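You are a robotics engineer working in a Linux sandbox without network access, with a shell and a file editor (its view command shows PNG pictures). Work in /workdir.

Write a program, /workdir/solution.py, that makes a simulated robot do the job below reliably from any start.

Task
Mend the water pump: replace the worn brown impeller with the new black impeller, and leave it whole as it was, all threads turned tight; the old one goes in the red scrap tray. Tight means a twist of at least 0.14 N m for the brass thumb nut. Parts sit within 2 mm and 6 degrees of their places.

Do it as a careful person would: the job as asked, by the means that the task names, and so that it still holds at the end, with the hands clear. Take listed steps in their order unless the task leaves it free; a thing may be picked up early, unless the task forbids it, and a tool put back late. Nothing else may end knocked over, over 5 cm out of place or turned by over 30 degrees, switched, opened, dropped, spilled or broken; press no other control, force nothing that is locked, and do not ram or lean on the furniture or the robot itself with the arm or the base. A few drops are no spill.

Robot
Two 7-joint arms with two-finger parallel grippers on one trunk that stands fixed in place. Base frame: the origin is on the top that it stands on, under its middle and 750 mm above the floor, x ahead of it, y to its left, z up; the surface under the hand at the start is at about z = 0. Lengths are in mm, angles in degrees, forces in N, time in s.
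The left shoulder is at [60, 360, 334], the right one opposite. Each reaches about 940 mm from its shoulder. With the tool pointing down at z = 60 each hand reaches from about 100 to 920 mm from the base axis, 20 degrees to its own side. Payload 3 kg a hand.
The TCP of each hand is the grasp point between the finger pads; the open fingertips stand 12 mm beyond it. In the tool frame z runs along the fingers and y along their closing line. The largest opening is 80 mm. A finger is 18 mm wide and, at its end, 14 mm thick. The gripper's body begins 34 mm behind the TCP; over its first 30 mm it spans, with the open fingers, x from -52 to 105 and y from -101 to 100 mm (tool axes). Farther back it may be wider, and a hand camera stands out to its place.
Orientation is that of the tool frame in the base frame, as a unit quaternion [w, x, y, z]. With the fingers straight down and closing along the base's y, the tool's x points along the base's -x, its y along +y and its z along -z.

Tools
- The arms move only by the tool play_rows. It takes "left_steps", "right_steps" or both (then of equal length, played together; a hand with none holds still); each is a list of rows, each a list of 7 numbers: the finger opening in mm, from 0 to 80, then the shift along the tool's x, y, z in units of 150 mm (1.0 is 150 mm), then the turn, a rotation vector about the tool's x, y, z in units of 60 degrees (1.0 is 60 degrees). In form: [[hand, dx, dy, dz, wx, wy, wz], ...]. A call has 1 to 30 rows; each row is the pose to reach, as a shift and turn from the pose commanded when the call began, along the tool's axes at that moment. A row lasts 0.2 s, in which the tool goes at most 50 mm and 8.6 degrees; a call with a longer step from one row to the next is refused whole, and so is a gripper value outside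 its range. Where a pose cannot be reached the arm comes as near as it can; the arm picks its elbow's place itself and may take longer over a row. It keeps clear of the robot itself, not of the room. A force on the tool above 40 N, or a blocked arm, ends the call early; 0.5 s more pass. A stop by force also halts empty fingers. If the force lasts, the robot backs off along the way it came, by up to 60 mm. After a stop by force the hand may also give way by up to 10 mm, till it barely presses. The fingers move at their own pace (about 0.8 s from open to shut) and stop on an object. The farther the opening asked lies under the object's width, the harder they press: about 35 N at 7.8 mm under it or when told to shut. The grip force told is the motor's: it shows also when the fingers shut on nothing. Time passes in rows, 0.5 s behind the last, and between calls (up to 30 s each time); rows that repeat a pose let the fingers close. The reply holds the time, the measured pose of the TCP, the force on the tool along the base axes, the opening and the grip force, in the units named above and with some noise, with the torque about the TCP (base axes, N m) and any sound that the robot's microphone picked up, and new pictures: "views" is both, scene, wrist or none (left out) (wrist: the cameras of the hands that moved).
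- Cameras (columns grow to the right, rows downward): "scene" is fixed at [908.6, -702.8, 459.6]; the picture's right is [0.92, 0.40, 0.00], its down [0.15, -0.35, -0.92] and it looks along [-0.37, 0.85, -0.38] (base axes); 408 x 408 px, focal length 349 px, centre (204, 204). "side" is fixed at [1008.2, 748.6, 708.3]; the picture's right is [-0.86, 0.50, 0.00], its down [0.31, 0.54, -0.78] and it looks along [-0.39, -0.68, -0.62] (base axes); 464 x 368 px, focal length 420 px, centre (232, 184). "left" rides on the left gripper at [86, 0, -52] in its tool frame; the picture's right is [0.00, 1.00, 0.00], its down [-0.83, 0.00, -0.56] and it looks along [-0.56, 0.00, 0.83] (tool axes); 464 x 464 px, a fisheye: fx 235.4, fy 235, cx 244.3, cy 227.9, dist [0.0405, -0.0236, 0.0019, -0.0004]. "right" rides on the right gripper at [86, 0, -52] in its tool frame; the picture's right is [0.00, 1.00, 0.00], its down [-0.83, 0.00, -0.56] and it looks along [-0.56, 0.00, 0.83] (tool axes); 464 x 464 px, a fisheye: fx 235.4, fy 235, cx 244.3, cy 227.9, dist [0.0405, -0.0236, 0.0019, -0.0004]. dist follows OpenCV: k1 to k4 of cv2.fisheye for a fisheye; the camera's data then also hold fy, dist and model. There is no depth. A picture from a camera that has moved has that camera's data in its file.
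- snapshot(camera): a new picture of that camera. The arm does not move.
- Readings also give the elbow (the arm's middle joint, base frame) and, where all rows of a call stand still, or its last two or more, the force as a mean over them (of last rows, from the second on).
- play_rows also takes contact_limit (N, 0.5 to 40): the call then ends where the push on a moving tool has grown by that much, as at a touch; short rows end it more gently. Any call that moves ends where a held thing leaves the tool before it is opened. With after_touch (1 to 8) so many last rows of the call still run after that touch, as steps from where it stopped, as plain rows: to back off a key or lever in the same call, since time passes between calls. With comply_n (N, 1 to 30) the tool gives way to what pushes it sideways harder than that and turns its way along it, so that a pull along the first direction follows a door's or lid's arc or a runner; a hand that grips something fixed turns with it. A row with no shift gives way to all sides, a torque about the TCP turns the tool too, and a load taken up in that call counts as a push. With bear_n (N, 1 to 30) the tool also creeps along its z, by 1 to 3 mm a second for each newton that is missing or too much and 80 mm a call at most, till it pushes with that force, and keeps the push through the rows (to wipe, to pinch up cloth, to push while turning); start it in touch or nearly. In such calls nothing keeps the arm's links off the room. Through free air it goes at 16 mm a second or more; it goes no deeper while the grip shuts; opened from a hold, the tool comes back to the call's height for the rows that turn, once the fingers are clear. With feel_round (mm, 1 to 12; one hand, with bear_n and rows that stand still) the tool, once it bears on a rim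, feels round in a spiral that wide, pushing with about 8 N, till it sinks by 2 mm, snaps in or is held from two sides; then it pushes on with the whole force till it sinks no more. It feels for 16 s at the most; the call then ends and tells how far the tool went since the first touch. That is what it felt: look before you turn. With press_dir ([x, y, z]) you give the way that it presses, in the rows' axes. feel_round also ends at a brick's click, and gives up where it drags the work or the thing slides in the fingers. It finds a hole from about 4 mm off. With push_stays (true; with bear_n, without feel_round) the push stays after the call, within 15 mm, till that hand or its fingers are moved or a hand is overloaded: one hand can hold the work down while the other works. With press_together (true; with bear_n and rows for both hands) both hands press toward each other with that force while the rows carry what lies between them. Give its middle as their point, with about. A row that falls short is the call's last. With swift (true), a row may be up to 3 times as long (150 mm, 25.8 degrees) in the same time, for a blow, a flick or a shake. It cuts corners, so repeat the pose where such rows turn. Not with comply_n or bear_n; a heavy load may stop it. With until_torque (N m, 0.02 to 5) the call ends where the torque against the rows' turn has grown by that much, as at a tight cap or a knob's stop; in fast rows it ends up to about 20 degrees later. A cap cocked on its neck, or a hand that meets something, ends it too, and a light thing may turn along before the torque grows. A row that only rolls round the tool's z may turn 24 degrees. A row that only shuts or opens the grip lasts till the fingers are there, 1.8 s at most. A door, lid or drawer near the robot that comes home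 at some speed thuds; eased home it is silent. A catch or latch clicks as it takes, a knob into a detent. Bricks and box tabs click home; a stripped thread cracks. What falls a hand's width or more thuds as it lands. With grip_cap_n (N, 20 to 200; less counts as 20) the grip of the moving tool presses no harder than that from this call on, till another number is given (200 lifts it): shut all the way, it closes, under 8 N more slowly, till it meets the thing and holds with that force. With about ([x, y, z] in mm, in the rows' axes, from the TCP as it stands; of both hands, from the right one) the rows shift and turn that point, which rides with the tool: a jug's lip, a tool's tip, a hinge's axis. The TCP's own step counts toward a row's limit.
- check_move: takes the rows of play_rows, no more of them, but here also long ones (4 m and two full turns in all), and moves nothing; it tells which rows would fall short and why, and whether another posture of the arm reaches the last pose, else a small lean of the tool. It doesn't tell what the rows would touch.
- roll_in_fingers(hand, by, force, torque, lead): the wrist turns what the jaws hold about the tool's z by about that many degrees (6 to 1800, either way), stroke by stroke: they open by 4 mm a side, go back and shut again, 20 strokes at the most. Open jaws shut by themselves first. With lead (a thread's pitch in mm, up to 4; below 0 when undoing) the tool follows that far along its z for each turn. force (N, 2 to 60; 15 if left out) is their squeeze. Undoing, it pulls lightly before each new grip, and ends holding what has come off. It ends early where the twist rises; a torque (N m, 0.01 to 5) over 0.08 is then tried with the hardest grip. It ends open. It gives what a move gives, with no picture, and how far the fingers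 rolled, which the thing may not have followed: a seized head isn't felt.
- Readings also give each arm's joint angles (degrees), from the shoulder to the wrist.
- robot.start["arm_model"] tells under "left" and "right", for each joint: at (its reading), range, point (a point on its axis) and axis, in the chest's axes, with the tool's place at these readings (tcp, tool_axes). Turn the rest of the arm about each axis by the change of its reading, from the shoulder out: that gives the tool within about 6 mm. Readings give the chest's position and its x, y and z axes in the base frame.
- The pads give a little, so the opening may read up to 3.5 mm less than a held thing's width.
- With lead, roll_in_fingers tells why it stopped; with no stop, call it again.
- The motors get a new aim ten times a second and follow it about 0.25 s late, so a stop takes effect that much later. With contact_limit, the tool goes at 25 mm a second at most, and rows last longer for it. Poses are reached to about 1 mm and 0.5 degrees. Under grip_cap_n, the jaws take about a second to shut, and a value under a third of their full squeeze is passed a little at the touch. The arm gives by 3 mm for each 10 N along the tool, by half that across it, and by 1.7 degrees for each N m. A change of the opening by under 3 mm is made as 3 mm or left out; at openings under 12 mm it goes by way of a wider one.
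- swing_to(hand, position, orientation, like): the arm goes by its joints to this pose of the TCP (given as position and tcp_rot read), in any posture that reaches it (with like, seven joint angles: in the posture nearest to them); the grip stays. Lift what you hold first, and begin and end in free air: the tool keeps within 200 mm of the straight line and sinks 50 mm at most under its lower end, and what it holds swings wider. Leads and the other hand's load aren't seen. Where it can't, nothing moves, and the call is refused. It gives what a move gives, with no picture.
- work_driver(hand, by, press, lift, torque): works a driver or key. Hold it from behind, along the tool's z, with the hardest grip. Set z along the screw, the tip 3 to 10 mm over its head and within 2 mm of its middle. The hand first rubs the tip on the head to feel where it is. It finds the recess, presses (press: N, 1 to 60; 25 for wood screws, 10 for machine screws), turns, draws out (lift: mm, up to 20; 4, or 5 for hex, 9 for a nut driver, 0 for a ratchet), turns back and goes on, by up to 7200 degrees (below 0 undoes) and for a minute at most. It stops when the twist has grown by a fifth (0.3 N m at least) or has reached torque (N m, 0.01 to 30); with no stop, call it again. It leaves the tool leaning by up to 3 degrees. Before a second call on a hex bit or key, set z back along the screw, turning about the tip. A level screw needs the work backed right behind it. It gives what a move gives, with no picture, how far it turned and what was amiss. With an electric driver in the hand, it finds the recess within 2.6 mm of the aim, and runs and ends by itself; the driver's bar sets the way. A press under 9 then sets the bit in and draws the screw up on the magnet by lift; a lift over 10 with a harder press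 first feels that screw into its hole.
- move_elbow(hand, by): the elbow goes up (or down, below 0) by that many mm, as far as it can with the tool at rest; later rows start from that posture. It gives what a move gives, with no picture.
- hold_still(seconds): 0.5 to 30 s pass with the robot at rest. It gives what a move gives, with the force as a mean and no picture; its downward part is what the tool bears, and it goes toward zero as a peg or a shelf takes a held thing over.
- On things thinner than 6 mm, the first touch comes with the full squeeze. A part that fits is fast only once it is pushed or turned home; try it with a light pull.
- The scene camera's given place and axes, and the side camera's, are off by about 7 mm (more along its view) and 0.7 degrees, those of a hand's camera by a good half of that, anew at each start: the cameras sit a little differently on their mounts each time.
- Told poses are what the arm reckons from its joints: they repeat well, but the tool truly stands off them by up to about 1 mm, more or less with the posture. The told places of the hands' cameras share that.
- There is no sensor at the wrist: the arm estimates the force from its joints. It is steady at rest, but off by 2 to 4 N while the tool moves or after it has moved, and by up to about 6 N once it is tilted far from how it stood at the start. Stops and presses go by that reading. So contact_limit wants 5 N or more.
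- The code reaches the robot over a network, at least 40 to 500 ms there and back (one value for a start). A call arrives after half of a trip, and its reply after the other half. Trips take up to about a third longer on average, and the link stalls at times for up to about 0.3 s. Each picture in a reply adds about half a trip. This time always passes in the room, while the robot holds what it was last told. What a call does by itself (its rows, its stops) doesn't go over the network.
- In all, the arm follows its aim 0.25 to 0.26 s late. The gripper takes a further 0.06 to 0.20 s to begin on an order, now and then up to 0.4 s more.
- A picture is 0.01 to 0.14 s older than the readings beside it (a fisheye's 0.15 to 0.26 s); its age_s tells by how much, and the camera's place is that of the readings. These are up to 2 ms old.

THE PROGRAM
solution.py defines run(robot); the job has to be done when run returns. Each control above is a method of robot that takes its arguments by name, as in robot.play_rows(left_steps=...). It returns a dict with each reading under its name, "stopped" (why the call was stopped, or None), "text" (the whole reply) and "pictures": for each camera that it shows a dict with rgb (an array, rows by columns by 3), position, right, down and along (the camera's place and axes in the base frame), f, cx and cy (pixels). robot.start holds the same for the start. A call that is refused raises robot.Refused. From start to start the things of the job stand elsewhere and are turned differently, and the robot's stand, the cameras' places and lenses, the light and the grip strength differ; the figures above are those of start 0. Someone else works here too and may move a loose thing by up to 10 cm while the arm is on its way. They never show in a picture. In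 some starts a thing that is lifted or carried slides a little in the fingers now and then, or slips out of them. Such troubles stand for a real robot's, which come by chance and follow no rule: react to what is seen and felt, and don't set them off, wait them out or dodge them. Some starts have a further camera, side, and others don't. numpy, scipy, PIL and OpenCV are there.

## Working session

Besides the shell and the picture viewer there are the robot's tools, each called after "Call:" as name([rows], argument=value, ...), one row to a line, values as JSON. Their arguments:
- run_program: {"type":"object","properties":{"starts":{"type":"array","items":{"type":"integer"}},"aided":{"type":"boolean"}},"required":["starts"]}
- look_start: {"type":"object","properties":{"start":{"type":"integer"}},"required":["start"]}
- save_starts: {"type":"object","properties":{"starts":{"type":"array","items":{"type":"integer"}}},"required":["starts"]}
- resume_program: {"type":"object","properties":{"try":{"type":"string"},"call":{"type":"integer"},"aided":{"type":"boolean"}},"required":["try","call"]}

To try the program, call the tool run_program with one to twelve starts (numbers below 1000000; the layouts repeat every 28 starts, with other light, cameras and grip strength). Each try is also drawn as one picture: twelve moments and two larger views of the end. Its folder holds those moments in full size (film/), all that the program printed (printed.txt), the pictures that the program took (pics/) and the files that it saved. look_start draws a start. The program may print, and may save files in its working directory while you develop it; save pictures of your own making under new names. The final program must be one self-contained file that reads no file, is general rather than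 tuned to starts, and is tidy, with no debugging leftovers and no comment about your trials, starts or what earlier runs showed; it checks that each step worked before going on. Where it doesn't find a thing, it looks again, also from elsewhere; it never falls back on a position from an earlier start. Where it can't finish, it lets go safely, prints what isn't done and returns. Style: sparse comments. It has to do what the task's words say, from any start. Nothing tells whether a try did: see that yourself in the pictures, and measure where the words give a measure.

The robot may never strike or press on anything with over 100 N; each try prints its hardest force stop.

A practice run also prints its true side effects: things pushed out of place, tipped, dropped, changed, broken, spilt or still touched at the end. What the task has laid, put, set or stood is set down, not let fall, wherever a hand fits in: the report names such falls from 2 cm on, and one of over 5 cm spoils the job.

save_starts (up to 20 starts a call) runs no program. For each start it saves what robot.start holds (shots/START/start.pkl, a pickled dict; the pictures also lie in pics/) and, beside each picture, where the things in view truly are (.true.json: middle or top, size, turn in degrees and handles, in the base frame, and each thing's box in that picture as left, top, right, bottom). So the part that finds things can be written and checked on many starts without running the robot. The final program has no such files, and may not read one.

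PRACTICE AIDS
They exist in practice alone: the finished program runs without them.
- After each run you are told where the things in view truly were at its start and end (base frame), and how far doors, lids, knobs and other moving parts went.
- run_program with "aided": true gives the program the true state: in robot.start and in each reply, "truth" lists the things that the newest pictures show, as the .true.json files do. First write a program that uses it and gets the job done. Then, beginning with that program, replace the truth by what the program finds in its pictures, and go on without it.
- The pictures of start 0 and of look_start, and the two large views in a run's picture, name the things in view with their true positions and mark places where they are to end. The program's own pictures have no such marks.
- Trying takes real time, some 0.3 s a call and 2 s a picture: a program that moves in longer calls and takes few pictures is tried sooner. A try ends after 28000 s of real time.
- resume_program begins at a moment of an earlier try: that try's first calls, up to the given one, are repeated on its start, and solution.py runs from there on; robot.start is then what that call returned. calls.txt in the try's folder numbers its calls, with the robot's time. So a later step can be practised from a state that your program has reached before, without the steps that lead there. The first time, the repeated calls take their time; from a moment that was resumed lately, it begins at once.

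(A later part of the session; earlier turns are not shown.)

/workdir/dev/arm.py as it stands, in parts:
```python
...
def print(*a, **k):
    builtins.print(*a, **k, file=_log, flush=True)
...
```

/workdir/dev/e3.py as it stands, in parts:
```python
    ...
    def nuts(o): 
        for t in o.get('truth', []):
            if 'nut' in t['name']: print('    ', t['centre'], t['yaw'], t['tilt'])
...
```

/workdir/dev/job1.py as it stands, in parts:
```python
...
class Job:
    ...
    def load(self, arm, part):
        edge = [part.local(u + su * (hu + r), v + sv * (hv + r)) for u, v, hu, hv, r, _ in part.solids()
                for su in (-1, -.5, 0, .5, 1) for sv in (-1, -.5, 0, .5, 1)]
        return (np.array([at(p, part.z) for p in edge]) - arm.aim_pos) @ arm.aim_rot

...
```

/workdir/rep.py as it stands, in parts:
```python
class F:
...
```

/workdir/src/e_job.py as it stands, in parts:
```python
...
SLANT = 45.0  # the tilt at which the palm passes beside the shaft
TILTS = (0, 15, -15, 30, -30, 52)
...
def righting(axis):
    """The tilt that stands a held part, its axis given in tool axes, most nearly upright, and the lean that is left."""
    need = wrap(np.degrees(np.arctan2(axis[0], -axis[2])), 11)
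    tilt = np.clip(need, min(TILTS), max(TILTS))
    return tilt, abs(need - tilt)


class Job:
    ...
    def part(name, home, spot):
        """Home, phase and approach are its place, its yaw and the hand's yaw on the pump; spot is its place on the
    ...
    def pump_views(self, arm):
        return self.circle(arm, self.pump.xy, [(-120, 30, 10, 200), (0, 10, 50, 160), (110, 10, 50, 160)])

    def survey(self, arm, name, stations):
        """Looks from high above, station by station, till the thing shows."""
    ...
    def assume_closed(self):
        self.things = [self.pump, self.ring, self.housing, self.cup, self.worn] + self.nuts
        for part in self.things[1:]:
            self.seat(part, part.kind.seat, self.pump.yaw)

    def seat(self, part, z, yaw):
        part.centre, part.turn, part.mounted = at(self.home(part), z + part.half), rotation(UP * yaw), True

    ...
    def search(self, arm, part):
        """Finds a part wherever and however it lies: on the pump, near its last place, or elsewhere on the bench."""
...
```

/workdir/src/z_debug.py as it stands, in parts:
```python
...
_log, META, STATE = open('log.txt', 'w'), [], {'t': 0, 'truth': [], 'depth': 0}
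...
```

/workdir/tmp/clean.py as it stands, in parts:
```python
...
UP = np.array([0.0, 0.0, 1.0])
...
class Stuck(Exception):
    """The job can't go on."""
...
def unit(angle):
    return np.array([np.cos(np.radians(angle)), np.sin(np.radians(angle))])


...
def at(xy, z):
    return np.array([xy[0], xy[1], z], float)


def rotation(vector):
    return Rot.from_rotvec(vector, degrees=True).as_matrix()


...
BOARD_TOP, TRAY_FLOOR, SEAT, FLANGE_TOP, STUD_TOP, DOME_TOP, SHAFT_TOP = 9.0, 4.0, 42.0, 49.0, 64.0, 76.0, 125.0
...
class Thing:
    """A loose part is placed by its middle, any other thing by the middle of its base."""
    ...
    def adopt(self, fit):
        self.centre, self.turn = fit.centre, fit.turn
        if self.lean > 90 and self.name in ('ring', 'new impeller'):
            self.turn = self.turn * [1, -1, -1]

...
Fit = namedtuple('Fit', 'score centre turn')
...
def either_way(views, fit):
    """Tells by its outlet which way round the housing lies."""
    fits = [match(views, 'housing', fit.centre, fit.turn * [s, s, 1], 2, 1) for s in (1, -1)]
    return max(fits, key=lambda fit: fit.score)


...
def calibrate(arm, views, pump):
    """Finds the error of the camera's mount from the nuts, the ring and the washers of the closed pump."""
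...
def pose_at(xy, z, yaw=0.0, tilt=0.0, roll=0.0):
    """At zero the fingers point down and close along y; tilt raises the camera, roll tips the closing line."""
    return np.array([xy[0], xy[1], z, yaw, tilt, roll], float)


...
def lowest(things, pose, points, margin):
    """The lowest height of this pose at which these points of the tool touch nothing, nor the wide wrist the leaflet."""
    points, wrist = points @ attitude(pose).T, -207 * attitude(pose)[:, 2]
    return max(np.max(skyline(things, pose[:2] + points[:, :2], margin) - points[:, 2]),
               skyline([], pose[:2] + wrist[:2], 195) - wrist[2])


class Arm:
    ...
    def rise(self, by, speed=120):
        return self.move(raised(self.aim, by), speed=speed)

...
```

View /workdir/tmp/m337.png

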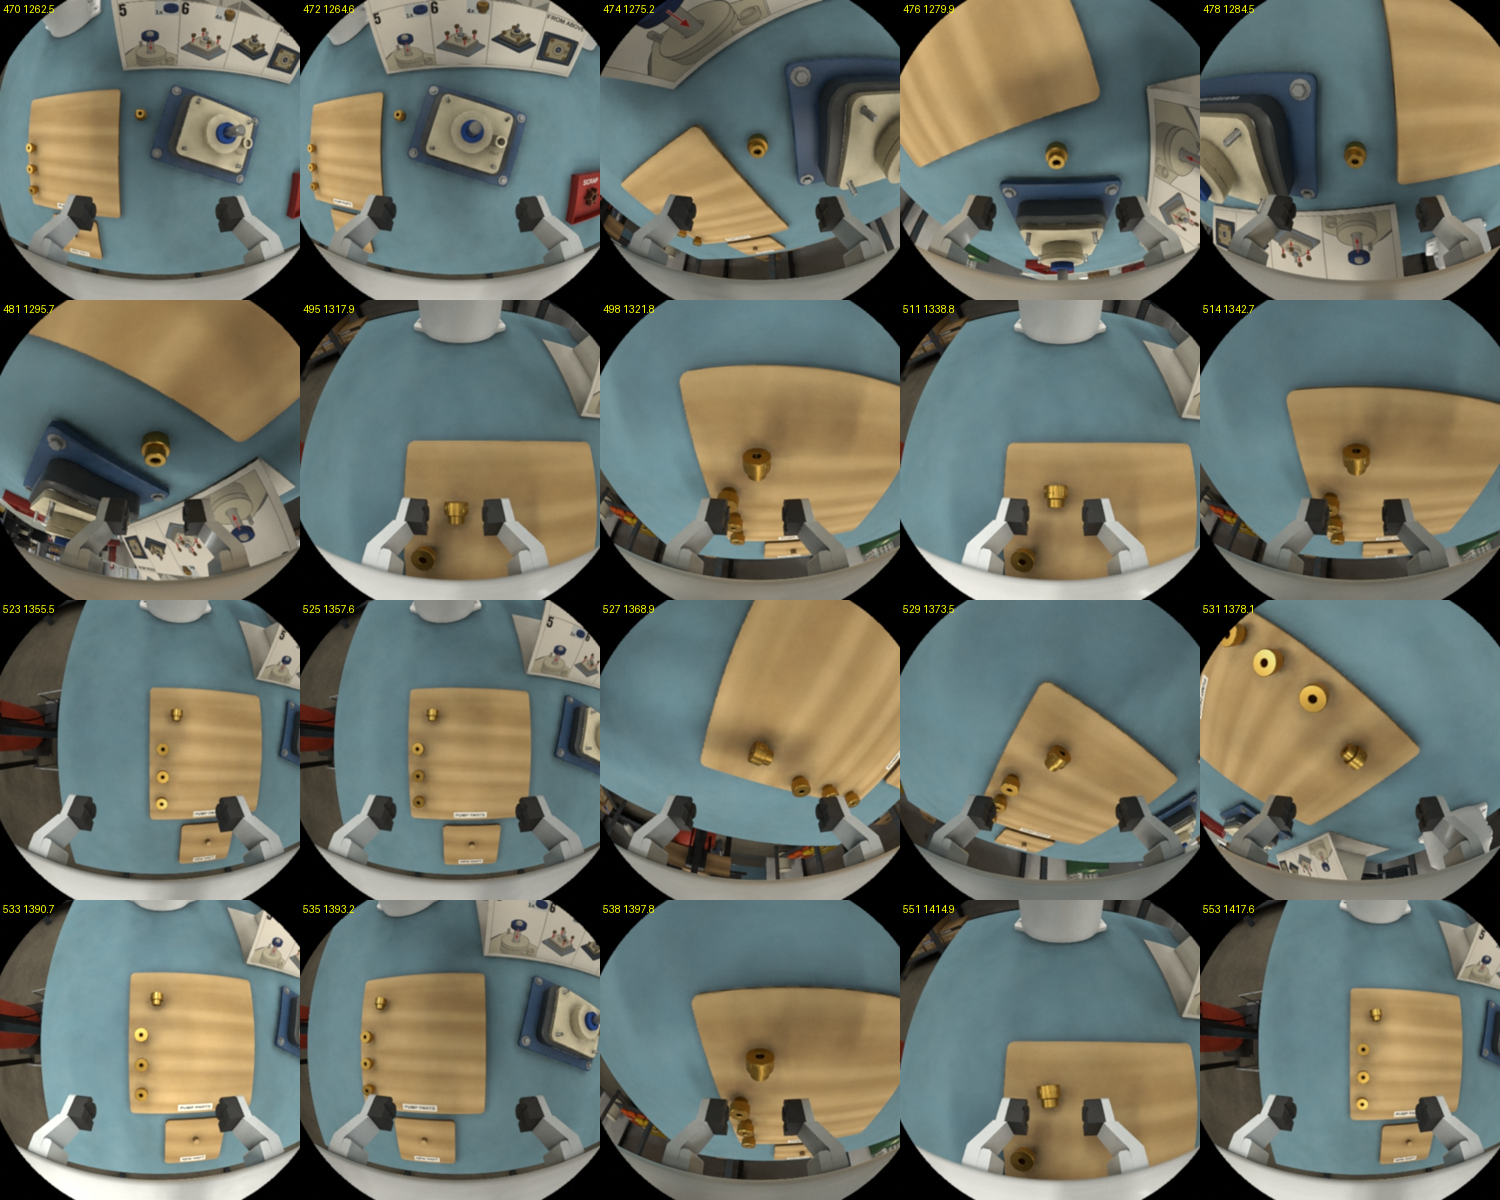

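```bash
cd /workdir; cat src/d_arm.py; sed -n 1,200p src/b_world.py
```

```text
# ---------------------------------------------------------------- moving

def pose_at(xy, z, yaw=0.0, tilt=0.0, roll=0.0):
    """At zero the fingers point down and close along y; tilt raises the camera, roll tips the closing line."""
    return np.array([xy[0], xy[1], z, yaw, tilt, roll], float)


def attitude(pose):
    return Rot.from_euler('ZXY', [pose[3], pose[5], 180 + pose[4]], degrees=True).as_matrix()


def raised(pose, by):
    return pose + [0, 0, by, 0, 0, 0]


def hand_points(opening):
    """Points on the fingers, the palm, the wrist and the camera, in tool axes."""
    half = opening / 2
    fingers = [(x, s * (half + out), z) for s in (-1, 1) for x in (-9, 0, 9) for out, z in
               ((0, 12), (7, 12), (14, 12), (0, 2), (14, 2), (0, -7), (16, -7), (22, -16), (28, -25))]
    palm = [(x, y, z) for y in range(-100, 101, 8) for x, z in
            ((22, -34), (8, -34), (-6, -34), (-20, -34), (-20, -50), (-20, -66), (-20, -82))]
    back = [(x, y, z) for y in (-16, -5, 5, 16) for x, z in
            ((-30, -42), (-41, -42), (-52, -42), (-52, -57), (-52, -72), (-52, -87))]
    camera = [(x, y, z) for y in (-20, -7, 7, 20) for x, z in ((75, -47), (87, -47), (99, -47), (110, -47), (110, -86))]
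    wrist = [(*(55 * unit(a)), z) for a in range(0, 360, 30) for z in (-100, -130, -160)]
    return np.array(fingers + palm + back + camera + wrist, float)


def lowest(things, pose, points, margin):
    """The lowest height of this pose at which these points of the tool touch nothing, nor the wide wrist the leaflet."""
    points, wrist = points @ attitude(pose).T, -207 * attitude(pose)[:, 2]
    return max(np.max(skyline(things, pose[:2] + points[:, :2], margin) - points[:, 2]),
               skyline([], pose[:2] + wrist[:2], 195) - wrist[2])


class Arm:
    def __init__(self, robot, side):
        self.robot, self.side = robot, side
        self.sign = 1 if side == 'left' else -1
        self.opening, self.aim, self.parked = 80.0, np.zeros(6), False
        self.load = self.offset = self.twist = None
        self.mount, self.cast = np.zeros(6), 0.0
        self.read(robot.start)
        self.resync()
        palm = np.median(tones(self.look().picture)[425:445, 200:290], axis=(0, 1))
        self.cast = palm - palm.mean()

    def read(self, reply):
        self.pos = np.array(reply[self.side + '_position'], float)
        self.stopped, self.report = str(reply.get('stopped') or ''), reply.get('text', '')
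        self.width, self.squeeze = (reply[self.side + key] for key in ('_gripper_width', '_gripper_force'))
        self.rot = Rot.from_quat(np.roll(reply[self.side + '_tcp_rot'], -1)).as_matrix()

    def resync(self):
        """Rows count from the commanded pose (origin, axes); after a stop that is the measured one."""
        self.origin, self.axes = self.pos.copy(), self.rot.copy()
        yaw, roll, tilt = Rot.from_matrix(self.rot * [-1, 1, -1]).as_euler('ZXY', degrees=True)
        self.aim = np.r_[self.pos, wrap(yaw, self.aim[3]), tilt, roll]

    def trim(self):
        """In free air the measured pose tells how far the commanded one has drifted."""
        miss = self.pos - self.origin
        self.origin = self.origin + miss * (0.5 if np.linalg.norm(miss) < 1.5 else 0.9)
        self.axes = rotation(0.4 * Rot.from_matrix(self.rot @ self.axes.T).as_rotvec(degrees=True)) @ self.axes

    def look(self):
        time.sleep(0.3)  # pictures lag behind the readings
        return View(self.robot.snapshot(camera=self.side)['pictures'][self.side], self)

    def outward(self, xy):
        return bearing(xy - np.array([60, 360 * self.sign]))

    def mid_yaw(self, xy):
        """The yaw that puts the last joint in the middle of its range."""
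        return self.outward(xy) - 45 * self.sign

    def rows(self, steps):
        rows, last = [], np.zeros(3)
        for pose, opening in steps:
            turn = Rot.from_matrix(self.axes.T @ attitude(pose)).as_rotvec(degrees=True)
            other = turn * (1 - 360 / max(np.linalg.norm(turn), 1))
            last = other if np.linalg.norm(turn) > 90 and other @ last > turn @ last else turn
            rows.append([float(v) for v in (opening, *(pose[:3] - self.origin) @ self.axes / 150, *last / 60)])
        return {self.side + '_steps': rows}

    def play(self, steps, free=False, tries=8, **options):
        """Plays (pose, opening) steps and tells whether they ran to their end."""
        self.read(self.robot.play_rows(**self.rows(steps), **options))
        self.aim, self.opening = steps[-1]
        self.origin, self.axes, self.parked = self.aim[:3], attitude(self.aim), False
        ended = not self.stopped and 'out of reach' not in self.report
        if not ended:
            self.resync()
        elif free:
            self.trim()
        if self.load:
            part, alarm = self.load, 'left the tool' in self.stopped
            part.centre, part.turn = self.pos + self.rot @ self.offset, self.rot @ self.twist
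            if not self.holds(part) or not tries:
                self.load = None
                raise Slipped(self, part)
            if alarm:
                nearest = np.argmin([np.linalg.norm(pose - self.aim) for pose, _ in steps])
                return self.play(steps[nearest:], free, tries - 1, **options)
        return ended

    def follow(self, poses, opening, **options):
        return all(self.play([(pose, opening) for pose in poses[i:i + 24]], **options) for i in range(0, len(poses), 24))

    def count(self, goal, speed):
        way = goal - self.aim
        return int(np.ceil(max(np.linalg.norm(way[:3]) / (0.2 * speed), np.linalg.norm(way[3:]) / 7, 1)))

    def move(self, goal, opening=None, speed=100, hold=0, free=True, **options):
        poses = list(np.linspace(self.aim, goal, self.count(goal, speed) + 1)[1:]) + [goal] * hold
        return self.follow(poses, self.opening if opening is None else opening, free=free, **options)

    def rise(self, by, speed=120):
        return self.move(raised(self.aim, by), speed=speed)

    def unwind(self):
        """Takes a cramped arm by its joints back to the pose and posture of the start."""
        self.rise(max(0, 280 - self.aim[2]))
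        start = self.robot.start
        position, turn, joints = (list(start[self.side + key]) for key in ('_position', '_tcp_rot', '_joint angles'))
        try:
            self.read(self.robot.swing_to(hand=self.side, position=position, orientation=turn, like=joints))
        except self.robot.Refused:
            return
        self.aim = np.zeros(6)
        self.resync()

    def ease(self, goal, limit=12):
        """Goes slowly, and no farther than a touch."""
        return self.move(goal, speed=25, free=False, contact_limit=limit)

    def feel(self):
        """Bears down and feels round for the hole."""
        self.play([(self.aim, self.opening)] * 3, bear_n=10, feel_round=3, press_dir=(-self.axes[2]).tolist())
        self.resync()

    def grip(self, opening):
        self.move(self.aim, opening, free=False)

    def reaches(self, poses):
        steps, last = [], self.aim
        for pose in poses:
            steps += [(p, self.opening) for p in np.linspace(last, pose, int(abs(pose[3] - last[3]) // 45) + 2)[1:]]
            last = pose
        return 'short' not in self.robot.check_move(**self.rows(steps))['text']

    def holds(self, part):
        """Flexing rubber can make a grip read as empty for a moment, so a doubtful reading is taken again."""
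        if 'left the tool' in self.stopped or self.squeeze <= 2.5:
            self.read(self.robot.hold_still(seconds=1))
        return self.squeeze > 2.5 and self.width > part.kind.radius

    def seize(self, part):
        """Notes how the part sits in the fingers."""
        self.load, self.offset, self.twist = part, (part.centre - self.pos) @ self.rot, self.rot.T @ part.turn

    def release(self):
        part, self.load = self.load, None
        self.grip(part.kind.opening)

    def squash(self):
        """How the grip deforms a rubber part."""
        kind, closing = self.load.kind, self.rot[:, 1]
        return np.eye(3) - (1 - self.width / (2 * kind.radius - 1) if kind.grip else 0) * np.outer(closing, closing)

    def load_points(self):
        return self.offset + self.load.hull @ self.twist.T if self.load else np.zeros((0, 3))

    def bringing(self, xy, z, yaw, tilt):
        """The pose that brings the held part's middle over xy and its underside to z."""
        axes = attitude(pose_at(xy, z, yaw, tilt))
        return pose_at(xy - (axes @ self.offset)[:2], z - np.min(self.load_points() @ axes[2]), yaw, tilt)


# ---------------------------------------------------------------- things and free room

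BOARD_TOP, TRAY_FLOOR, SEAT, FLANGE_TOP, STUD_TOP, DOME_TOP, SHAFT_TOP = 9.0, 4.0, 42.0, 49.0, 64.0, 76.0, 125.0
STUDS = [(-50, 40), (-50, -40), (50, -40), (50, 40)]
BOLTS = [(u, v) for u in (-88, 88) for v in (-62, 62)]

# hold: the TCP's height over the underside; opening, grip: the openings to approach and to hold with (rubber is held
# lightly); seat: the underside's height on the pump; period: the turn after which it looks the same (0: round)
Kind = namedtuple('Kind', 'radius height hold opening grip seat period')
KINDS = {'nut': Kind(11, 20, 20, 34, 0, FLANGE_TOP, 0), 'ring': Kind(16, 10, 16.5, 46, 25, DOME_TOP, 0),
         'housing': Kind(30, 34, 31, 78, 0, SEAT, 360), 'cup': Kind(27, 25, 17, 70, 0, SEAT, 0),
         'worn impeller': Kind(24, 22, 17, 64, 35, SEAT, 60), 'new impeller': Kind(24, 22, 17, 64, 35, SEAT, 60)}

# upright blocks (u, v, half length, half width, rounding, bottom, top) that make up each thing
SOLIDS = {name: [(0, 0, 0, 0, kind.radius, 0, kind.height)] for name, kind in KINDS.items()}
SOLIDS.update({
    'housing': [(0, 0, 50, 40, 11, 0, 7), (0, 0, 0, 0, 30, 7, 34), (43, 0, 0, 0, 9, 7, 34)],
    'pump': [(0, 0, 100, 75, 0, 0, 12), (0, 0, 64, 46, 11, 12, SEAT), (0, 0, 0, 0, 7, SEAT, SHAFT_TOP)] +
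            [(*c, 0, 0, 3, SEAT, STUD_TOP) for c in STUDS] + [(*c, 0, 0, 7, 12, 19) for c in BOLTS],
    'board': [(0, 0, 130, 120, 0, 0, BOARD_TOP)],
    'small board': [(0, 0, 60, 55, 0, 0, BOARD_TOP), (0, 0, 0, 0, 6, BOARD_TOP, 21)],
    'tray': [(0, 0, 75, 60, 0, 0, TRAY_FLOOR)] + [(s * 73, 0, 2, 60, 0, 0, 30) for s in (-1, 1)] +
            [(0, s * 58, 75, 2, 0, 0, 30) for s in (-1, 1)]})


class Thing:
    """A loose part is placed by its middle, any other thing by the middle of its base."""

    def __init__(self, name, xy=(0, 0), z=0.0, yaw=0.0):
        self.name, self.kind = name, KINDS.get(name)
        self.half = self.kind.height / 2 if self.kind else 0.0
        self.hull = np.array([(*(np.array([u, v]) + np.clip(1.5 * unit(a), -1, 1) * [hu, hv] + r * unit(a)), z - self.half)
                              for u, v, hu, hv, r, *ends in SOLIDS[name] for z in ends for a in range(0, 360, 15)])
        self.centre, self.turn = at(xy, z + self.half), rotation(UP * yaw)
        self.mounted = False

    xy = property(lambda self: self.centre[:2])
    z = property(lambda self: self.points()[:, 2].min())
    yaw = property(lambda self: bearing(self.turn[:, 0]))
    lean = property(lambda self: float(np.degrees(np.arccos(np.clip(self.turn[2, 2], -1, 1)))))

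    def points(self):
        return self.centre + self.hull @ self.turn.T

    def local(self, u, v):
        return self.xy + self.turn[:2, :2] @ [u, v]

    def covers(self, xy, inset):
        return np.all(abs((xy - self.xy) @ self.turn[:2, :2]) < np.subtract(SOLIDS[self.name][0][2:4], inset))

    def adopt(self, fit):
        self.centre, self.turn = fit.centre, fit.turn
        if self.lean > 90 and self.name in ('ring', 'new impeller'):
            self.turn = self.turn * [1, -1, -1]

    def settle(self, floor):
        """Lets the part come to rest on the nearest of its ends or its side."""
        hinge = np.cross(UP, self.turn[:, 2])
        self.turn = rotation(hinge / (np.linalg.norm(hinge) + 1e-9) * -wrap(self.lean, 0, 90)) @ self.turn
        self.centre = self.centre + UP * (floor - self.z)

    def height(self, xy, margin):
        if self.lean > 10:
            points = self.points()
            near = np.linalg.norm(xy - self.xy, axis=-1) <= np.linalg.norm(points[:, :2] - self.xy, axis=1).max() + margin
            return near * points[:, 2].max()
        u, v = np.moveaxis((xy - self.xy) @ self.turn[:2, :2], -1, 0)
        top = np.zeros(xy.shape[:-1])
        for cu, cv, hu, hv, radius, _, z in SOLIDS[self.name]:
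            away = np.hypot(np.maximum(abs(u - cu) - hu, 0), np.maximum(abs(v - cv) - hv, 0))
            top = np.where(away <= radius + margin, np.maximum(top, self.centre[2] - self.half + z), top)
        return top


def skyline(things, xy, margin):
    """Height of whatever stands within margin of these places; the leaflet leans before the trunk."""
    top = np.where(abs(xy[..., 1]) < 300 + margin, np.clip((305 + margin - xy[..., 0]) * 1.8, 0, 270), 0.0)
    for thing in things:
        top = np.maximum(top, thing.height(xy, margin))
    return top
```

```bash
cd /workdir; cat src/a_base.py; cat tmp/x_hinder.py; cat src/z_debug.py; cat mk.sh; python3 - <<'E'
import glob, json, os, numpy as np
fs=sorted(glob.glob('runs/035_start337/pics/*.png'))
fs=[f for f in fs if not os.path.basename(f).startswith('000')]
calls=[l.split() for l in open('runs/035_start337/calls.txt') if 'snapshot' in l]
for f,c in zip(fs,calls):
    if int(c[0]) in (481,495,498,511,514,538,551,564,577,590,603,616,629,632,645,658,671):
        j=json.load(open(f[:-4]+'.json'))
        r,d,a=(np.array(j[k]) for k in ('right','down','along'))
        x=-0.83*d-0.56*a; z=-0.56*d+0.83*a
        tcp=np.array(j['position'])-86*x+52*z
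        print(c[0],np.round(tcp,1),'z',np.round(z,2),'y',np.round(r,2),'tilt',round(np.degrees(np.arctan2(-x[2],-z[2])),1))
E
```

```text
"""Replaces the impeller of a water pump, guided by the hand cameras."""
import time
from collections import namedtuple

import cv2
import numpy as np
from scipy.ndimage import maximum_filter1d
from scipy.optimize import least_squares
from scipy.spatial.transform import Rotation as Rot

UP = np.array([0.0, 0.0, 1.0])
RANDOM = np.random.default_rng(0)


class Stuck(Exception):
    """The job can't go on."""


class Slipped(Exception):
    """A part has left the fingers; the arguments are the arm and the part."""


def wrap(angle, about=0.0, period=360.0):
    return (angle - about + period / 2) % period - period / 2 + about


def unit(angle):
    return np.array([np.cos(np.radians(angle)), np.sin(np.radians(angle))])


def bearing(v):
    return float(np.degrees(np.arctan2(v[1], v[0])))


def distance(a, b):
    return float(np.hypot(a[0] - b[0], a[1] - b[1]))


def at(xy, z):
    return np.array([xy[0], xy[1], z], float)


def rotation(vector):
    return Rot.from_rotvec(vector, degrees=True).as_matrix()


def box(xs, ys, zs):
    return np.array([(x, y, z) for x in xs for y in ys for z in zs], float)

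_ach = Job.achieve
def ach(job, what, part):
    if what == 'take off' and part is job.nuts[3]:
        part.spot = np.array([-20., 38.] if job.board.xy[1] > -260 else [-45., 30.])
    _ach(job, what, part)
    if what == 'take off' and part is job.nuts[3]:
        part.centre = at(job.board.xy + [-60, -95], 19); log('FALSIFIED')
    if what == 'fit' and part is job.housing: raise Stuck('test over')
Job.achieve = ach
_trav = Job.travel
def trav(job, *a):
    if STATE['t'] > 1150: raise Stuck('too long')
    _trav(job, *a)
Job.travel = trav


# ================================================================ development logging
import json, sys, traceback, builtins
np.set_printoptions(suppress=True, precision=1, linewidth=200)
_log, META, STATE = open('log.txt', 'w'), [], {'t': 0, 'truth': [], 'depth': 0}
TRUE = {'pump': 'water pump base', 'open pump': 'water pump base', 'nut': 'brass thumb nut', 'ring': 'blue slinger ring', 'housing': 'cream pump housing', 'cup': 'steel liner cup',
        'worn impeller': 'worn brown impeller', 'new impeller': 'black impeller', 'tray': 'red scrap tray', 'board': 'pump board', 'small board': 'new part board'}
def log(*a): builtins.print('%4.0f' % STATE['t'] + ' ' * STATE['depth'], *a, file=_log, flush=True)
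def versus(name, centre, turn):
    c = [t for t in STATE['truth'] if t['name'] == TRUE.get(name)]
    if not c: return ''
    t = min(c, key=lambda t: distance(t['centre'], centre)); e = centre - t['centre']
    per = {'housing': 360, 'pump': 180, 'open pump': 180}.get(name, 60 if 'imp' in name else 0)
    return 'err %s' % (e if name in KINDS else e[:2]) + (' yaw %.1f' % wrap(bearing(turn[:, 0]) - t['yaw'] - 30 * (per == 60), 0, per) if per else '') + (' TILT %d' % t['tilt'] if t['tilt'] > 1 else '')
class Spy:
    def __init__(s, robot): s.r, s.start, s.Refused = robot, robot.start, robot.Refused
    def snapshot(s, camera):
        o = s.r.snapshot(camera=camera); arm = sys._getframe(1).f_locals['self']; f, tag = sys._getframe(2), []
        while f and len(tag) < 4: tag.append(f.f_code.co_name); f = f.f_back
        STATE['truth'] = [t for t in o.get('truth', []) if 'centre' in t and t['name'] in TRUE.values()]
        META.append({'n': len(META) + 1, 'tag': ' '.join(tag), 'side': camera, 'pos': list(arm.pos), 'rot': arm.rot.tolist(), 'w': arm.width, 't': STATE['t'], 'mount': list(arm.mount), 'cast': (np.zeros(3) + arm.cast).tolist(),
                     'truth': [{k: t[k] for k in ('name', 'centre', 'yaw', 'tilt', 'foot_top_z')} for t in STATE['truth']]})
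        json.dump(META, open('meta.json', 'w')); return o
    def hold_still(s, **k):
        o = s.r.hold_still(**k); log('! doubt', o['left_gripper_width'], o['left_gripper_force'], o['right_gripper_width'], o['right_gripper_force'], o.get('stopped')); return o
    def swing_to(s, **k): return s.r.swing_to(**k)
    def check_move(s, **k):
        o = s.r.check_move(**k)
        if 'short' in o['text']: log('~ no reach', o['text'][:160].replace('\n', ' '))
        return o
    def play_rows(s, **k):
        o = s.r.play_rows(**k); STATE['t'] = o['t']; h = 'left' if 'left_steps' in k else 'right'; STATE['o'] = o
        notes = [l for l in o['text'].split('\n') if not l.startswith(('left_', 'right_', 'chest', 't:', 'right joints', 'left joints', 'stops so far'))]
        if 'passed its limit' in o['text']: log('! FORCE', sys._getframe(2).f_code.co_name, sys._getframe(3).f_code.co_name, sys._getframe(4).f_code.co_name, o['text'][:150].replace('\n', ' '))
        elif notes and 'as much as' not in o['text'] and 'torque grew' not in str(o['stopped']) and 'since the first touch' not in o['text']: log('!', [n.split('; the commanded')[0][-90:] for n in notes], np.array(o[h + '_position']), np.array(o[h + '_force']))
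        return o
def spy(owner, name, after=None, before=None):
    f = getattr(owner, name) if owner else globals()[name]; static = owner and isinstance(owner.__dict__[name], staticmethod)
    def g(*a, **k):
        if before: before(*a, **k); STATE['depth'] += 1
        try: r = f(*a, **k)
        finally: STATE['depth'] -= bool(before)
        if after: after(r, *a, **k)
        return r
    if owner: setattr(owner, name, staticmethod(g) if static else g)
    else: globals()[name] = g
lean_of = lambda t: np.degrees(np.arccos(np.clip(t[2, 2], -1, 1)))
spy(None, 'match', lambda r, v, name, c, *a: sys._getframe(2).f_code.co_name != 'calibrate' and log('. #%d' % len(META), name, '%.2f' % r.score, 'd', r.centre - c, versus(name, r.centre, r.turn)))
spy(None, 'hunt', lambda r, v, part, *a: log('. #%d hunt' % len(META), part.name, '%.2f' % r.score, r.centre, 'lean %.0f' % lean_of(r.turn), versus(part.name, r.centre, r.turn)))
spy(None, 'calibrate', lambda r, arm, v, p: log('calibrate', r, arm.mount, versus('pump', p.centre, p.turn)))
for n in ('lay_out', 'fit', 'scrap'): spy(Job, n, before=lambda job, part, n=n: log(n.upper(), part.name))
spy(Job, 'search', lambda r, job, arm, part: log('found', part.name, part.centre, 'lean %.0f' % part.lean, 'mounted' * part.mounted), lambda job, arm, part: log('SEARCH', part.name))
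spy(Job, 'review', before=lambda *a: log('REVIEW'))
spy(Arm, 'unwind', before=lambda *a: log('UNWIND'))
spy(Job, 'wring', lambda r, *a: log('wring %d' % r))
spy(Job, 'stroke', lambda r, job, nut, z, rise: rise and log('pull', job.right.pos - at(nut.xy, z + rise), job.right.width))
spy(Job, 'inspect', before=lambda job: log('inspect'))
spy(Job, 'grasp', lambda r, job, arm, part, tilts, wish=None: (r is None or wish is not None) and log('grasp', r))
spy(Arm, 'ease', lambda r, arm, goal, *a: (not r or arm.load) and log('ease', arm.pos - goal[:3], np.array(STATE['o'][arm.side + '_force']), *(['w', arm.width, arm.squeeze] if arm.load else [])))
spy(Arm, 'feel', lambda r, arm: log('felt', arm.pos, arm.width))
_run = run
def run(robot):
    try: _run(Spy(robot))
    except Exception: log(traceback.format_exc()); builtins.print(traceback.format_exc()[-200:])
    log('END')
#!/bin/bash
cd /workdir; cat src/[a-e]_*.py > tmp/clean.py
if [ "$1" = final ]; then cp tmp/clean.py solution.py; else cat tmp/clean.py src/z_debug.py "$@" > solution.py; fi
python3 -c "import ast;ast.parse(open('solution.py').read())"
481 [ 368.  -139.7   63.7] z [-0.14  0.22 -0.97] y [-0.84 -0.55 -0.  ] tilt 15.2
495 [ 386.9 -366.7   73.3] z [-0.79  0.   -0.62] y [0.01 1.   0.  ] tilt -51.7
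498 [ 387.6 -367.    68.2] z [-0. -0. -1.] y [ 0.01  1.   -0.  ] tilt -0.1
511 [ 385.1 -366.2   73.4] z [-0.79  0.   -0.62] y [0. 1. 0.] tilt -51.9
514 [ 371.7 -366.5   73.7] z [-0. -0. -1.] y [ 0.  1. -0.] tilt -0.0
538 [ 371.7 -372.2   68.7] z [-0.   -0.04 -1.  ] y [ 0.07  1.   -0.04] tilt -0.0
551 [ 385.5 -366.1   72.9] z [-0.78 -0.   -0.62] y [-0.  1. -0.] tilt -51.6
564 [ 370.7 -373.4   69.2] z [-0.    0.04 -1.  ] y [-0.09  1.    0.04] tilt 0.1
577 [ 385.  -361.1   72.7] z [-0.78 -0.01 -0.62] y [-0.01  1.   -0.  ] tilt -51.6
590 [ 371.  -362.3   71.7] z [-0.   -0.03 -1.  ] y [-0.02  1.   -0.03] tilt -0.0
603 [ 387.3 -366.9   74.3] z [-0.79  0.   -0.62] y [0. 1. 0.] tilt -51.8
616 [ 370.5 -366.7   69.4] z [-0.26  0.02 -0.97] y [0.04 1.   0.  ] tilt -14.8
629 [ 388.9 -366.5   73.8] z [-0.79 -0.01 -0.62] y [-0.  1. -0.] tilt -52.0
632 [ 379.5 -367.    68.3] z [ 0.   -0.01 -1.  ] y [ 0.    1.   -0.01] tilt 0.2
645 [ 385.4 -361.4   72.8] z [-0.79  0.01 -0.62] y [0. 1. 0.] tilt -51.8
658 [ 369.3 -361.8   69.8] z [-0.25  0.03 -0.97] y [0.03 1.   0.02] tilt -14.6
671 [ 385.2 -366.6   74.9] z [-0.79  0.   -0.62] y [0. 1. 0.] tilt -51.9
```

```bash
cd /workdir; cp -r src src_cand2; cat rep.py | head -30; python3 - <<'E'
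from rep import F
j=F('e_job')
j('''        tilt = righting(arm.twist[:, 2])[0]
        line =''','''        tilt, lean = righting(arm.twist[:, 2])
        rolls, next_hold, next_tilt = [0], part.kind.hold + 1, SLANT * (part.name != 'nut')
        if lean > 15:  # it may roll onto its side, and is then taken at the opposite tilt
            rolls, next_hold, next_tilt = [-20, 0, 20], part.kind.radius + 5, min(TILTS) + max(TILTS) - tilt
        line =''')
j('''                again = pose_at(xy, floor + part.kind.hold + 1, yaw - wish, SLANT * (part.name != 'nut'))
                if all(lowest(things, p, hand, 4) < p[2] for p in (pose, again)):''','''                again = [pose_at(xy + roll * unit(yaw), floor + next_hold, yaw - wish, next_tilt) for roll in rolls]
                if all(lowest(things, p, hand, 4) < p[2] for p in [pose] + again):''')
E
diff src_cand2/e_job.py src/e_job.py
cat > tmp/x_337.py <<'E'

def set_up(self):
    arm = self.right
    self.left.parked = True
    self.pump.centre, self.pump.turn = at((408, -4), 0), rotation(UP * 73)
    self.assume_closed()
    arm.rise(80)
    views = self.pump_views(arm)
    calibrate(arm, views, self.pump)
    fit = either_way(views, Fit(0, self.pump.centre + UP * (SEAT + self.housing.half), self.pump.turn))
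    if fit.turn[:, 0] @ self.pump.turn[:, 0] < 0:
        self.pump.turn = self.pump.turn * [-1, -1, 1]
    self.assume_closed()
    self.tray.centre = at((550, 316), 0)
    small = Thing('small board')
    for thing in (self.board, small):
        thing.adopt(self.survey(self.right, thing.name, (-320, -160, -480)))
    self.things += [self.board, small, self.tray]
    self.seat(self.new, SEAT, self.pump.yaw); self.things.append(self.new)
    self.worn.centre, self.worn.mounted, self.worn.laid = at((554, 314), 15), False, True
    for nut, xy in zip(self.nuts, [(533, -397), (482, -395), (434, -395), (375, -140)]):
        nut.centre, nut.mounted, nut.laid = at(xy, 19), False, True
    self.search(arm, self.nuts[3])
    self.steps = [('fit', self.nuts[3])]
Job.set_up = set_up
Job.inspect = lambda job: None
_trav = Job.travel
def trav(job, *a):
    if STATE['t'] > 1800: raise Stuck('too long')
    _trav(job, *a)
Job.travel = trav
E
./mk.sh tmp/x_337.py
```

```text
class F:
    def __init__(s,p): s.p='/workdir/src/'+p+'.py'; s.s=open(s.p).read()
    def __call__(s,a,b):
        assert s.s.count(a)==1,(s.s.count(a),a); s.s=s.s.replace(a,b); open(s.p,'w').write(s.s)
    def between(s,a,b,new):
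        i=s.s.index(a); j=s.s.index(b,i); s.s=s.s[:i]+new+s.s[j:]; open(s.p,'w').write(s.s)
313c313,316
<         tilt = righting(arm.twist[:, 2])[0]
---
>         tilt, lean = righting(arm.twist[:, 2])
>         rolls, next_hold, next_tilt = [0], part.kind.hold + 1, SLANT * (part.name != 'nut')
>         if lean > 15:  # it may roll onto its side, and is then taken at the opposite tilt
>             rolls, next_hold, next_tilt = [-20, 0, 20], part.kind.radius + 5, min(TILTS) + max(TILTS) - tilt
328,329c331,332
<                 again = pose_at(xy, floor + part.kind.hold + 1, yaw - wish, SLANT * (part.name != 'nut'))
<                 if all(lowest(things, p, hand, 4) < p[2] for p in (pose, again)):
---
>                 again = [pose_at(xy + roll * unit(yaw), floor + next_hold, yaw - wish, next_tilt) for roll in rolls]
>                 if all(lowest(things, p, hand, 4) < p[2] for p in [pose] + again):
```

Call:
resume_program(try="035_start337", call=469, aided=true)

```text
start 337: the program ran to its end; ended at 1806 s after 231 calls; force stops 1, the hardest at 40 N; side effects: none; picture: runs/036_start337/film.png
truly, at the start (base frame, mm): water pump base middle [408.0, -4.0, 63.0], turned 73.0 degrees; black impeller middle [709.0, -316.0, 18.0], turned -79.0 degrees; cream pump housing middle [408.0, -4.0, 59.0], turned 73.0 degrees; blue slinger ring middle [408.0, -4.0, 81.0], turned 73.0 degrees; brass thumb nut middle [355.0, -40.0, 59.0], turned 73.0 degrees; brass thumb nut middle [385.0, 55.0, 59.0], turned 73.0 degrees; brass thumb nut middle [432.0, -64.0, 59.0], turned 73.0 degrees; brass thumb nut middle [461.0, 31.0, 59.0], turned 73.0 degrees; red scrap tray top [550.0, 316.0, 4.0], turned 91.0 degrees; red scrap tray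 middle [550.0, 316.0, 15.0], turned 91.0 degrees; new part board middle [645.0, -295.0, 11.0], turned 90.0 degrees; pump board middle [445.0, -300.0, 5.0], turned 90.0 degrees
truly, at the end (base frame, mm): water pump base middle [409.0, -6.0, 63.0], turned 72.0 degrees; black impeller middle [409.0, -6.0, 53.0], turned -48.0 degrees; cream pump housing middle [409.0, -6.0, 59.0], turned 72.0 degrees; blue slinger ring middle [409.0, -6.0, 81.0], turned 70.0 degrees; brass thumb nut middle [532.0, -397.0, 19.0], turned -160.0 degrees; brass thumb nut middle [383.0, 41.0, 61.0], turned -119.0 degrees; brass thumb nut middle [482.0, -396.0, 19.0], turned 124.0 degrees; brass thumb nut middle [434.0, -396.0, 19.0], turned -58.0 degrees; worn brown impeller middle [554.0, 314.0, 15.0], turned 60.0 degrees; red scrap tray top [550.0, 316.0, 4.0], turned 91.0 degrees; used spark plug middle [426.0, 645.0, 45.0], turned 0.0 degrees; used spark plug middle [390.0, 645.0, 45.0], turned 0.0 degrees; spark plug block middle [426.0, 645.0, 15.0], turned 0.0 degrees; invoice pad middle [480.0, 800.0, 4.0], turned 90.0 degrees; plug tester hood middle [182.0, 750.0, 127.0], turned to -0.0 degrees (shut 0.0, open 100.0); spark plug tester test key middle [266.0, 772.0, 50.0], slid to -0.0 (shut 0.0, open 2.0)
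truly, parts that move: plug tester hood turns from 0 (shut) to 100 (open) degrees: -0 at the start, -0 to -0 on the way, -0 at the end; spark plug tester test key slides from 0 (shut) to 2 (open) mm: -0 at the start, -0 to -0 on the way, -0 at the end
The pump is not mended: too long
Not done: fit the nut
```

```bash
cd /workdir; cut -c1-190 runs/036_start337/log.txt | head -150
```

```text
1277 calibrate False [0. 0. 0. 0. 0. 0.] err [1. 1.] yaw 0.0
1277 . #5 housing 0.59 d [-0.9 -1.   0. ] err [-0.9 -1.   0. ] yaw 0.1
1277 . #5 housing 0.49 d [-1.  -1.2  0. ] err [-1.  -1.2  0. ] yaw -179.8
1293 . #6 board 0.49 d [-89.7  21.9   0. ] err [-4.7  1.9]
1299 . #7 small board 0.74 d [114.   23.7   0. ] err [-1.  -1.3]
1299 SEARCH nut
1305  . #9 hunt nut 0.79 [ 365.8 -140.4   10. ] lean 0 err [-3.2 -2.4  0. ] TILT 180
1327  . #12 hunt nut 0.53 [ 367.7 -138.7   10. ] lean 180 err [-1.3 -0.7  0. ] TILT 180
1327 found nut [ 367.7 -138.7   10. ] lean 180 
1327 FIT nut
1327  LAY_OUT nut
1339   . #13 nut 0.61 d [1.7 3.3 0. ] err [0.3 2.6 0. ] TILT 180
1339   grasp [ 369.3 -135.4   14.4  124.4  -15.    -0. ]
1361   ease [ 0.3 -0.4 -0. ] [0.6 0.8 2. ] w 19.6 35.1
1364   . #14 nut 0.44 d [ 9.3 -0.2  0. ] err [ 3.9 -0.7  1. ] TILT 90
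1364 FIT nut
1364  LAY_OUT nut
1369   . #15 nut 0.47 d [-10.5  -3.2   0. ] err [-6.6 -4.   1. ] TILT 90
1369   grasp [ 509.4 -342.    24.6  -18.7  -30.     0.3]
1385   ease [ 0.5 -0.   1.2] [ 1.2 -0.1  5.6] w 22.1 34.4
1388   . #16 nut 0.42 d [5.3 5.3 0. ] err [ 3.1 -0.8  0. ]
1388 FIT nut
1392  . #17 nut 0.42 d [-3.4 -0.3  0. ] err [-0.3 -1.1  0. ]
1392  grasp [ 382.7 -358.1   29.    -0.3    0.    -0. ]
1406  . #18 pump 0.49 d [ 7.8 -2.6  0. ] err [ 8.8 -1.6] yaw 0.4
1410  ease [ 0.7 -0.5 11.9] [-1.4  0.2 -0.2] w 19.9 35.1
1414  felt [393.8  53.5  76.7] 19.9
1415 FIT nut
1417  . #19 pump 0.44 d [-1.2  1.7  0. ] err [7.6 0.1] yaw -0.5
1417  . #19 nut 0.49 d [8.8 0.6 0. ] err [ 3.4 -0.5  4.5] TILT 19
1457  ! FORCE <genexpr> follow move t: 1457.2 left_position: [481.3, 561.3, 338.1] left_tcp_rot: [-0.003, 0.002, 1.0, -0.002] left_force: [0.2, -0.6, 0.4] left_mean force: [0.01, -0.36, 
1460  wring 0
1476  wring 0
1492  wring 0
1509  wring 0
1524  wring 0
1541  wring 0
1556  wring 0
1572  wring 0
1589  wring 0
1607  wring 0
1622  wring 0
1638  wring 0
1640 FIT nut
1640  . #20 pump 0.49 d [ 2.5 -2.7  0. ] err [ 8.2 -1.6] yaw 0.7
1640  . #20 nut 0.05 d [ 4.3 -6.3  0. ] err [-14.8 -99.3  49. ] TILT 90
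1640  SEARCH nut
1658   . #23 pump 0.44 d [-10.1   0.8   0. ] err [-1.9 -0.8] yaw 0.0
1658   . #23 nut 0.04 d [ 0.5 -1.2 -3.2] err [-28.1 -93.2  45.8] TILT 90
1658   . #23 nut 0.04 d [-0.  -0.6 -9.8] err [-28.6 -92.5  43.2] TILT 90
1671   . #25 hunt nut 0.64 [411.5 144.6  20.9] lean 137 err [-1.5 -0.4 10.9] TILT 90
1691   . #28 hunt nut 0.58 [413.  144.   10.8] lean 90 err [ 0.  -1.   0.8] TILT 90
1691  found nut [413.  144.   10.8] lean 90 
1691 FIT nut
1691  LAY_OUT nut
1691   ~ no reach right hand would fall short: row 4 (row 4: the arm is stretched; short by 34.0 mm and 0.0 degrees; no clear posture reaches the last pose from here; it does wit
1702   . #29 nut 0.45 d [0.  3.6 0. ] err [0.  2.6 0.8] TILT 90
1702   grasp [413.  147.6  15.5 265.2 -30.    0.2]
1724   ease [-0.2  0.2  0.4] [1.6 0.9 3. ] w 19.9 34.7
1727   . #30 nut 0.38 d [5.5 0.1 0. ] err [ 3.6 -0.8  0. ]
1727   SEARCH nut
1731    . #32 hunt nut 0.57 [ 379.6 -362.    34.9] lean 13 err [-2.4 -0.  15.9]
1752    . #35 hunt nut 0.48 [ 382.  -363.1   19. ] lean 0 err [-0.  -1.1  0. ]
1752   found nut [ 382.  -363.1   19. ] lean 0 
1752 FIT nut
1764  . #36 nut 0.45 d [-0.6 -0.1  0. ] err [-0.6 -1.2  0. ]
1764  grasp [ 381.4 -363.2   29.    -2.2    0.     0. ]
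1778  . #37 pump 0.42 d [-1.8 -7.9  0. ] err [-3.8 -8.7] yaw -0.4
1782  ease [ 0.5  0.6 11.8] [-1.   0.4  0.6] w 19.9 34.9
1786  felt [383.7  42.4  77.3] 19.9
1787 FIT nut
1790  . #38 pump 0.42 d [ 8.6 -3.6  0. ] err [  4.8 -12.4] yaw 0.6
1790  . #38 nut 0.49 d [-7.2 -3.   0. ] err [ 1.4 -2.7  4.5] TILT 18
1794  ease [-0.4  0.7  8.8] [-0.3  1.2  3.6]
1795 FIT nut
1796  . #39 pump 0.41 d [-0.7 -0.5  0. ] err [  4.1 -12.9] yaw -0.3
1796  . #39 nut 0.50 d [-7.1 -2.4  0. ] err [ 0.7 -3.3  4.5] TILT 17
1800  ease [-0.3  0.2  8.7] [-1.5 -1.5  2.9]
1801 FIT nut
1806 END
```

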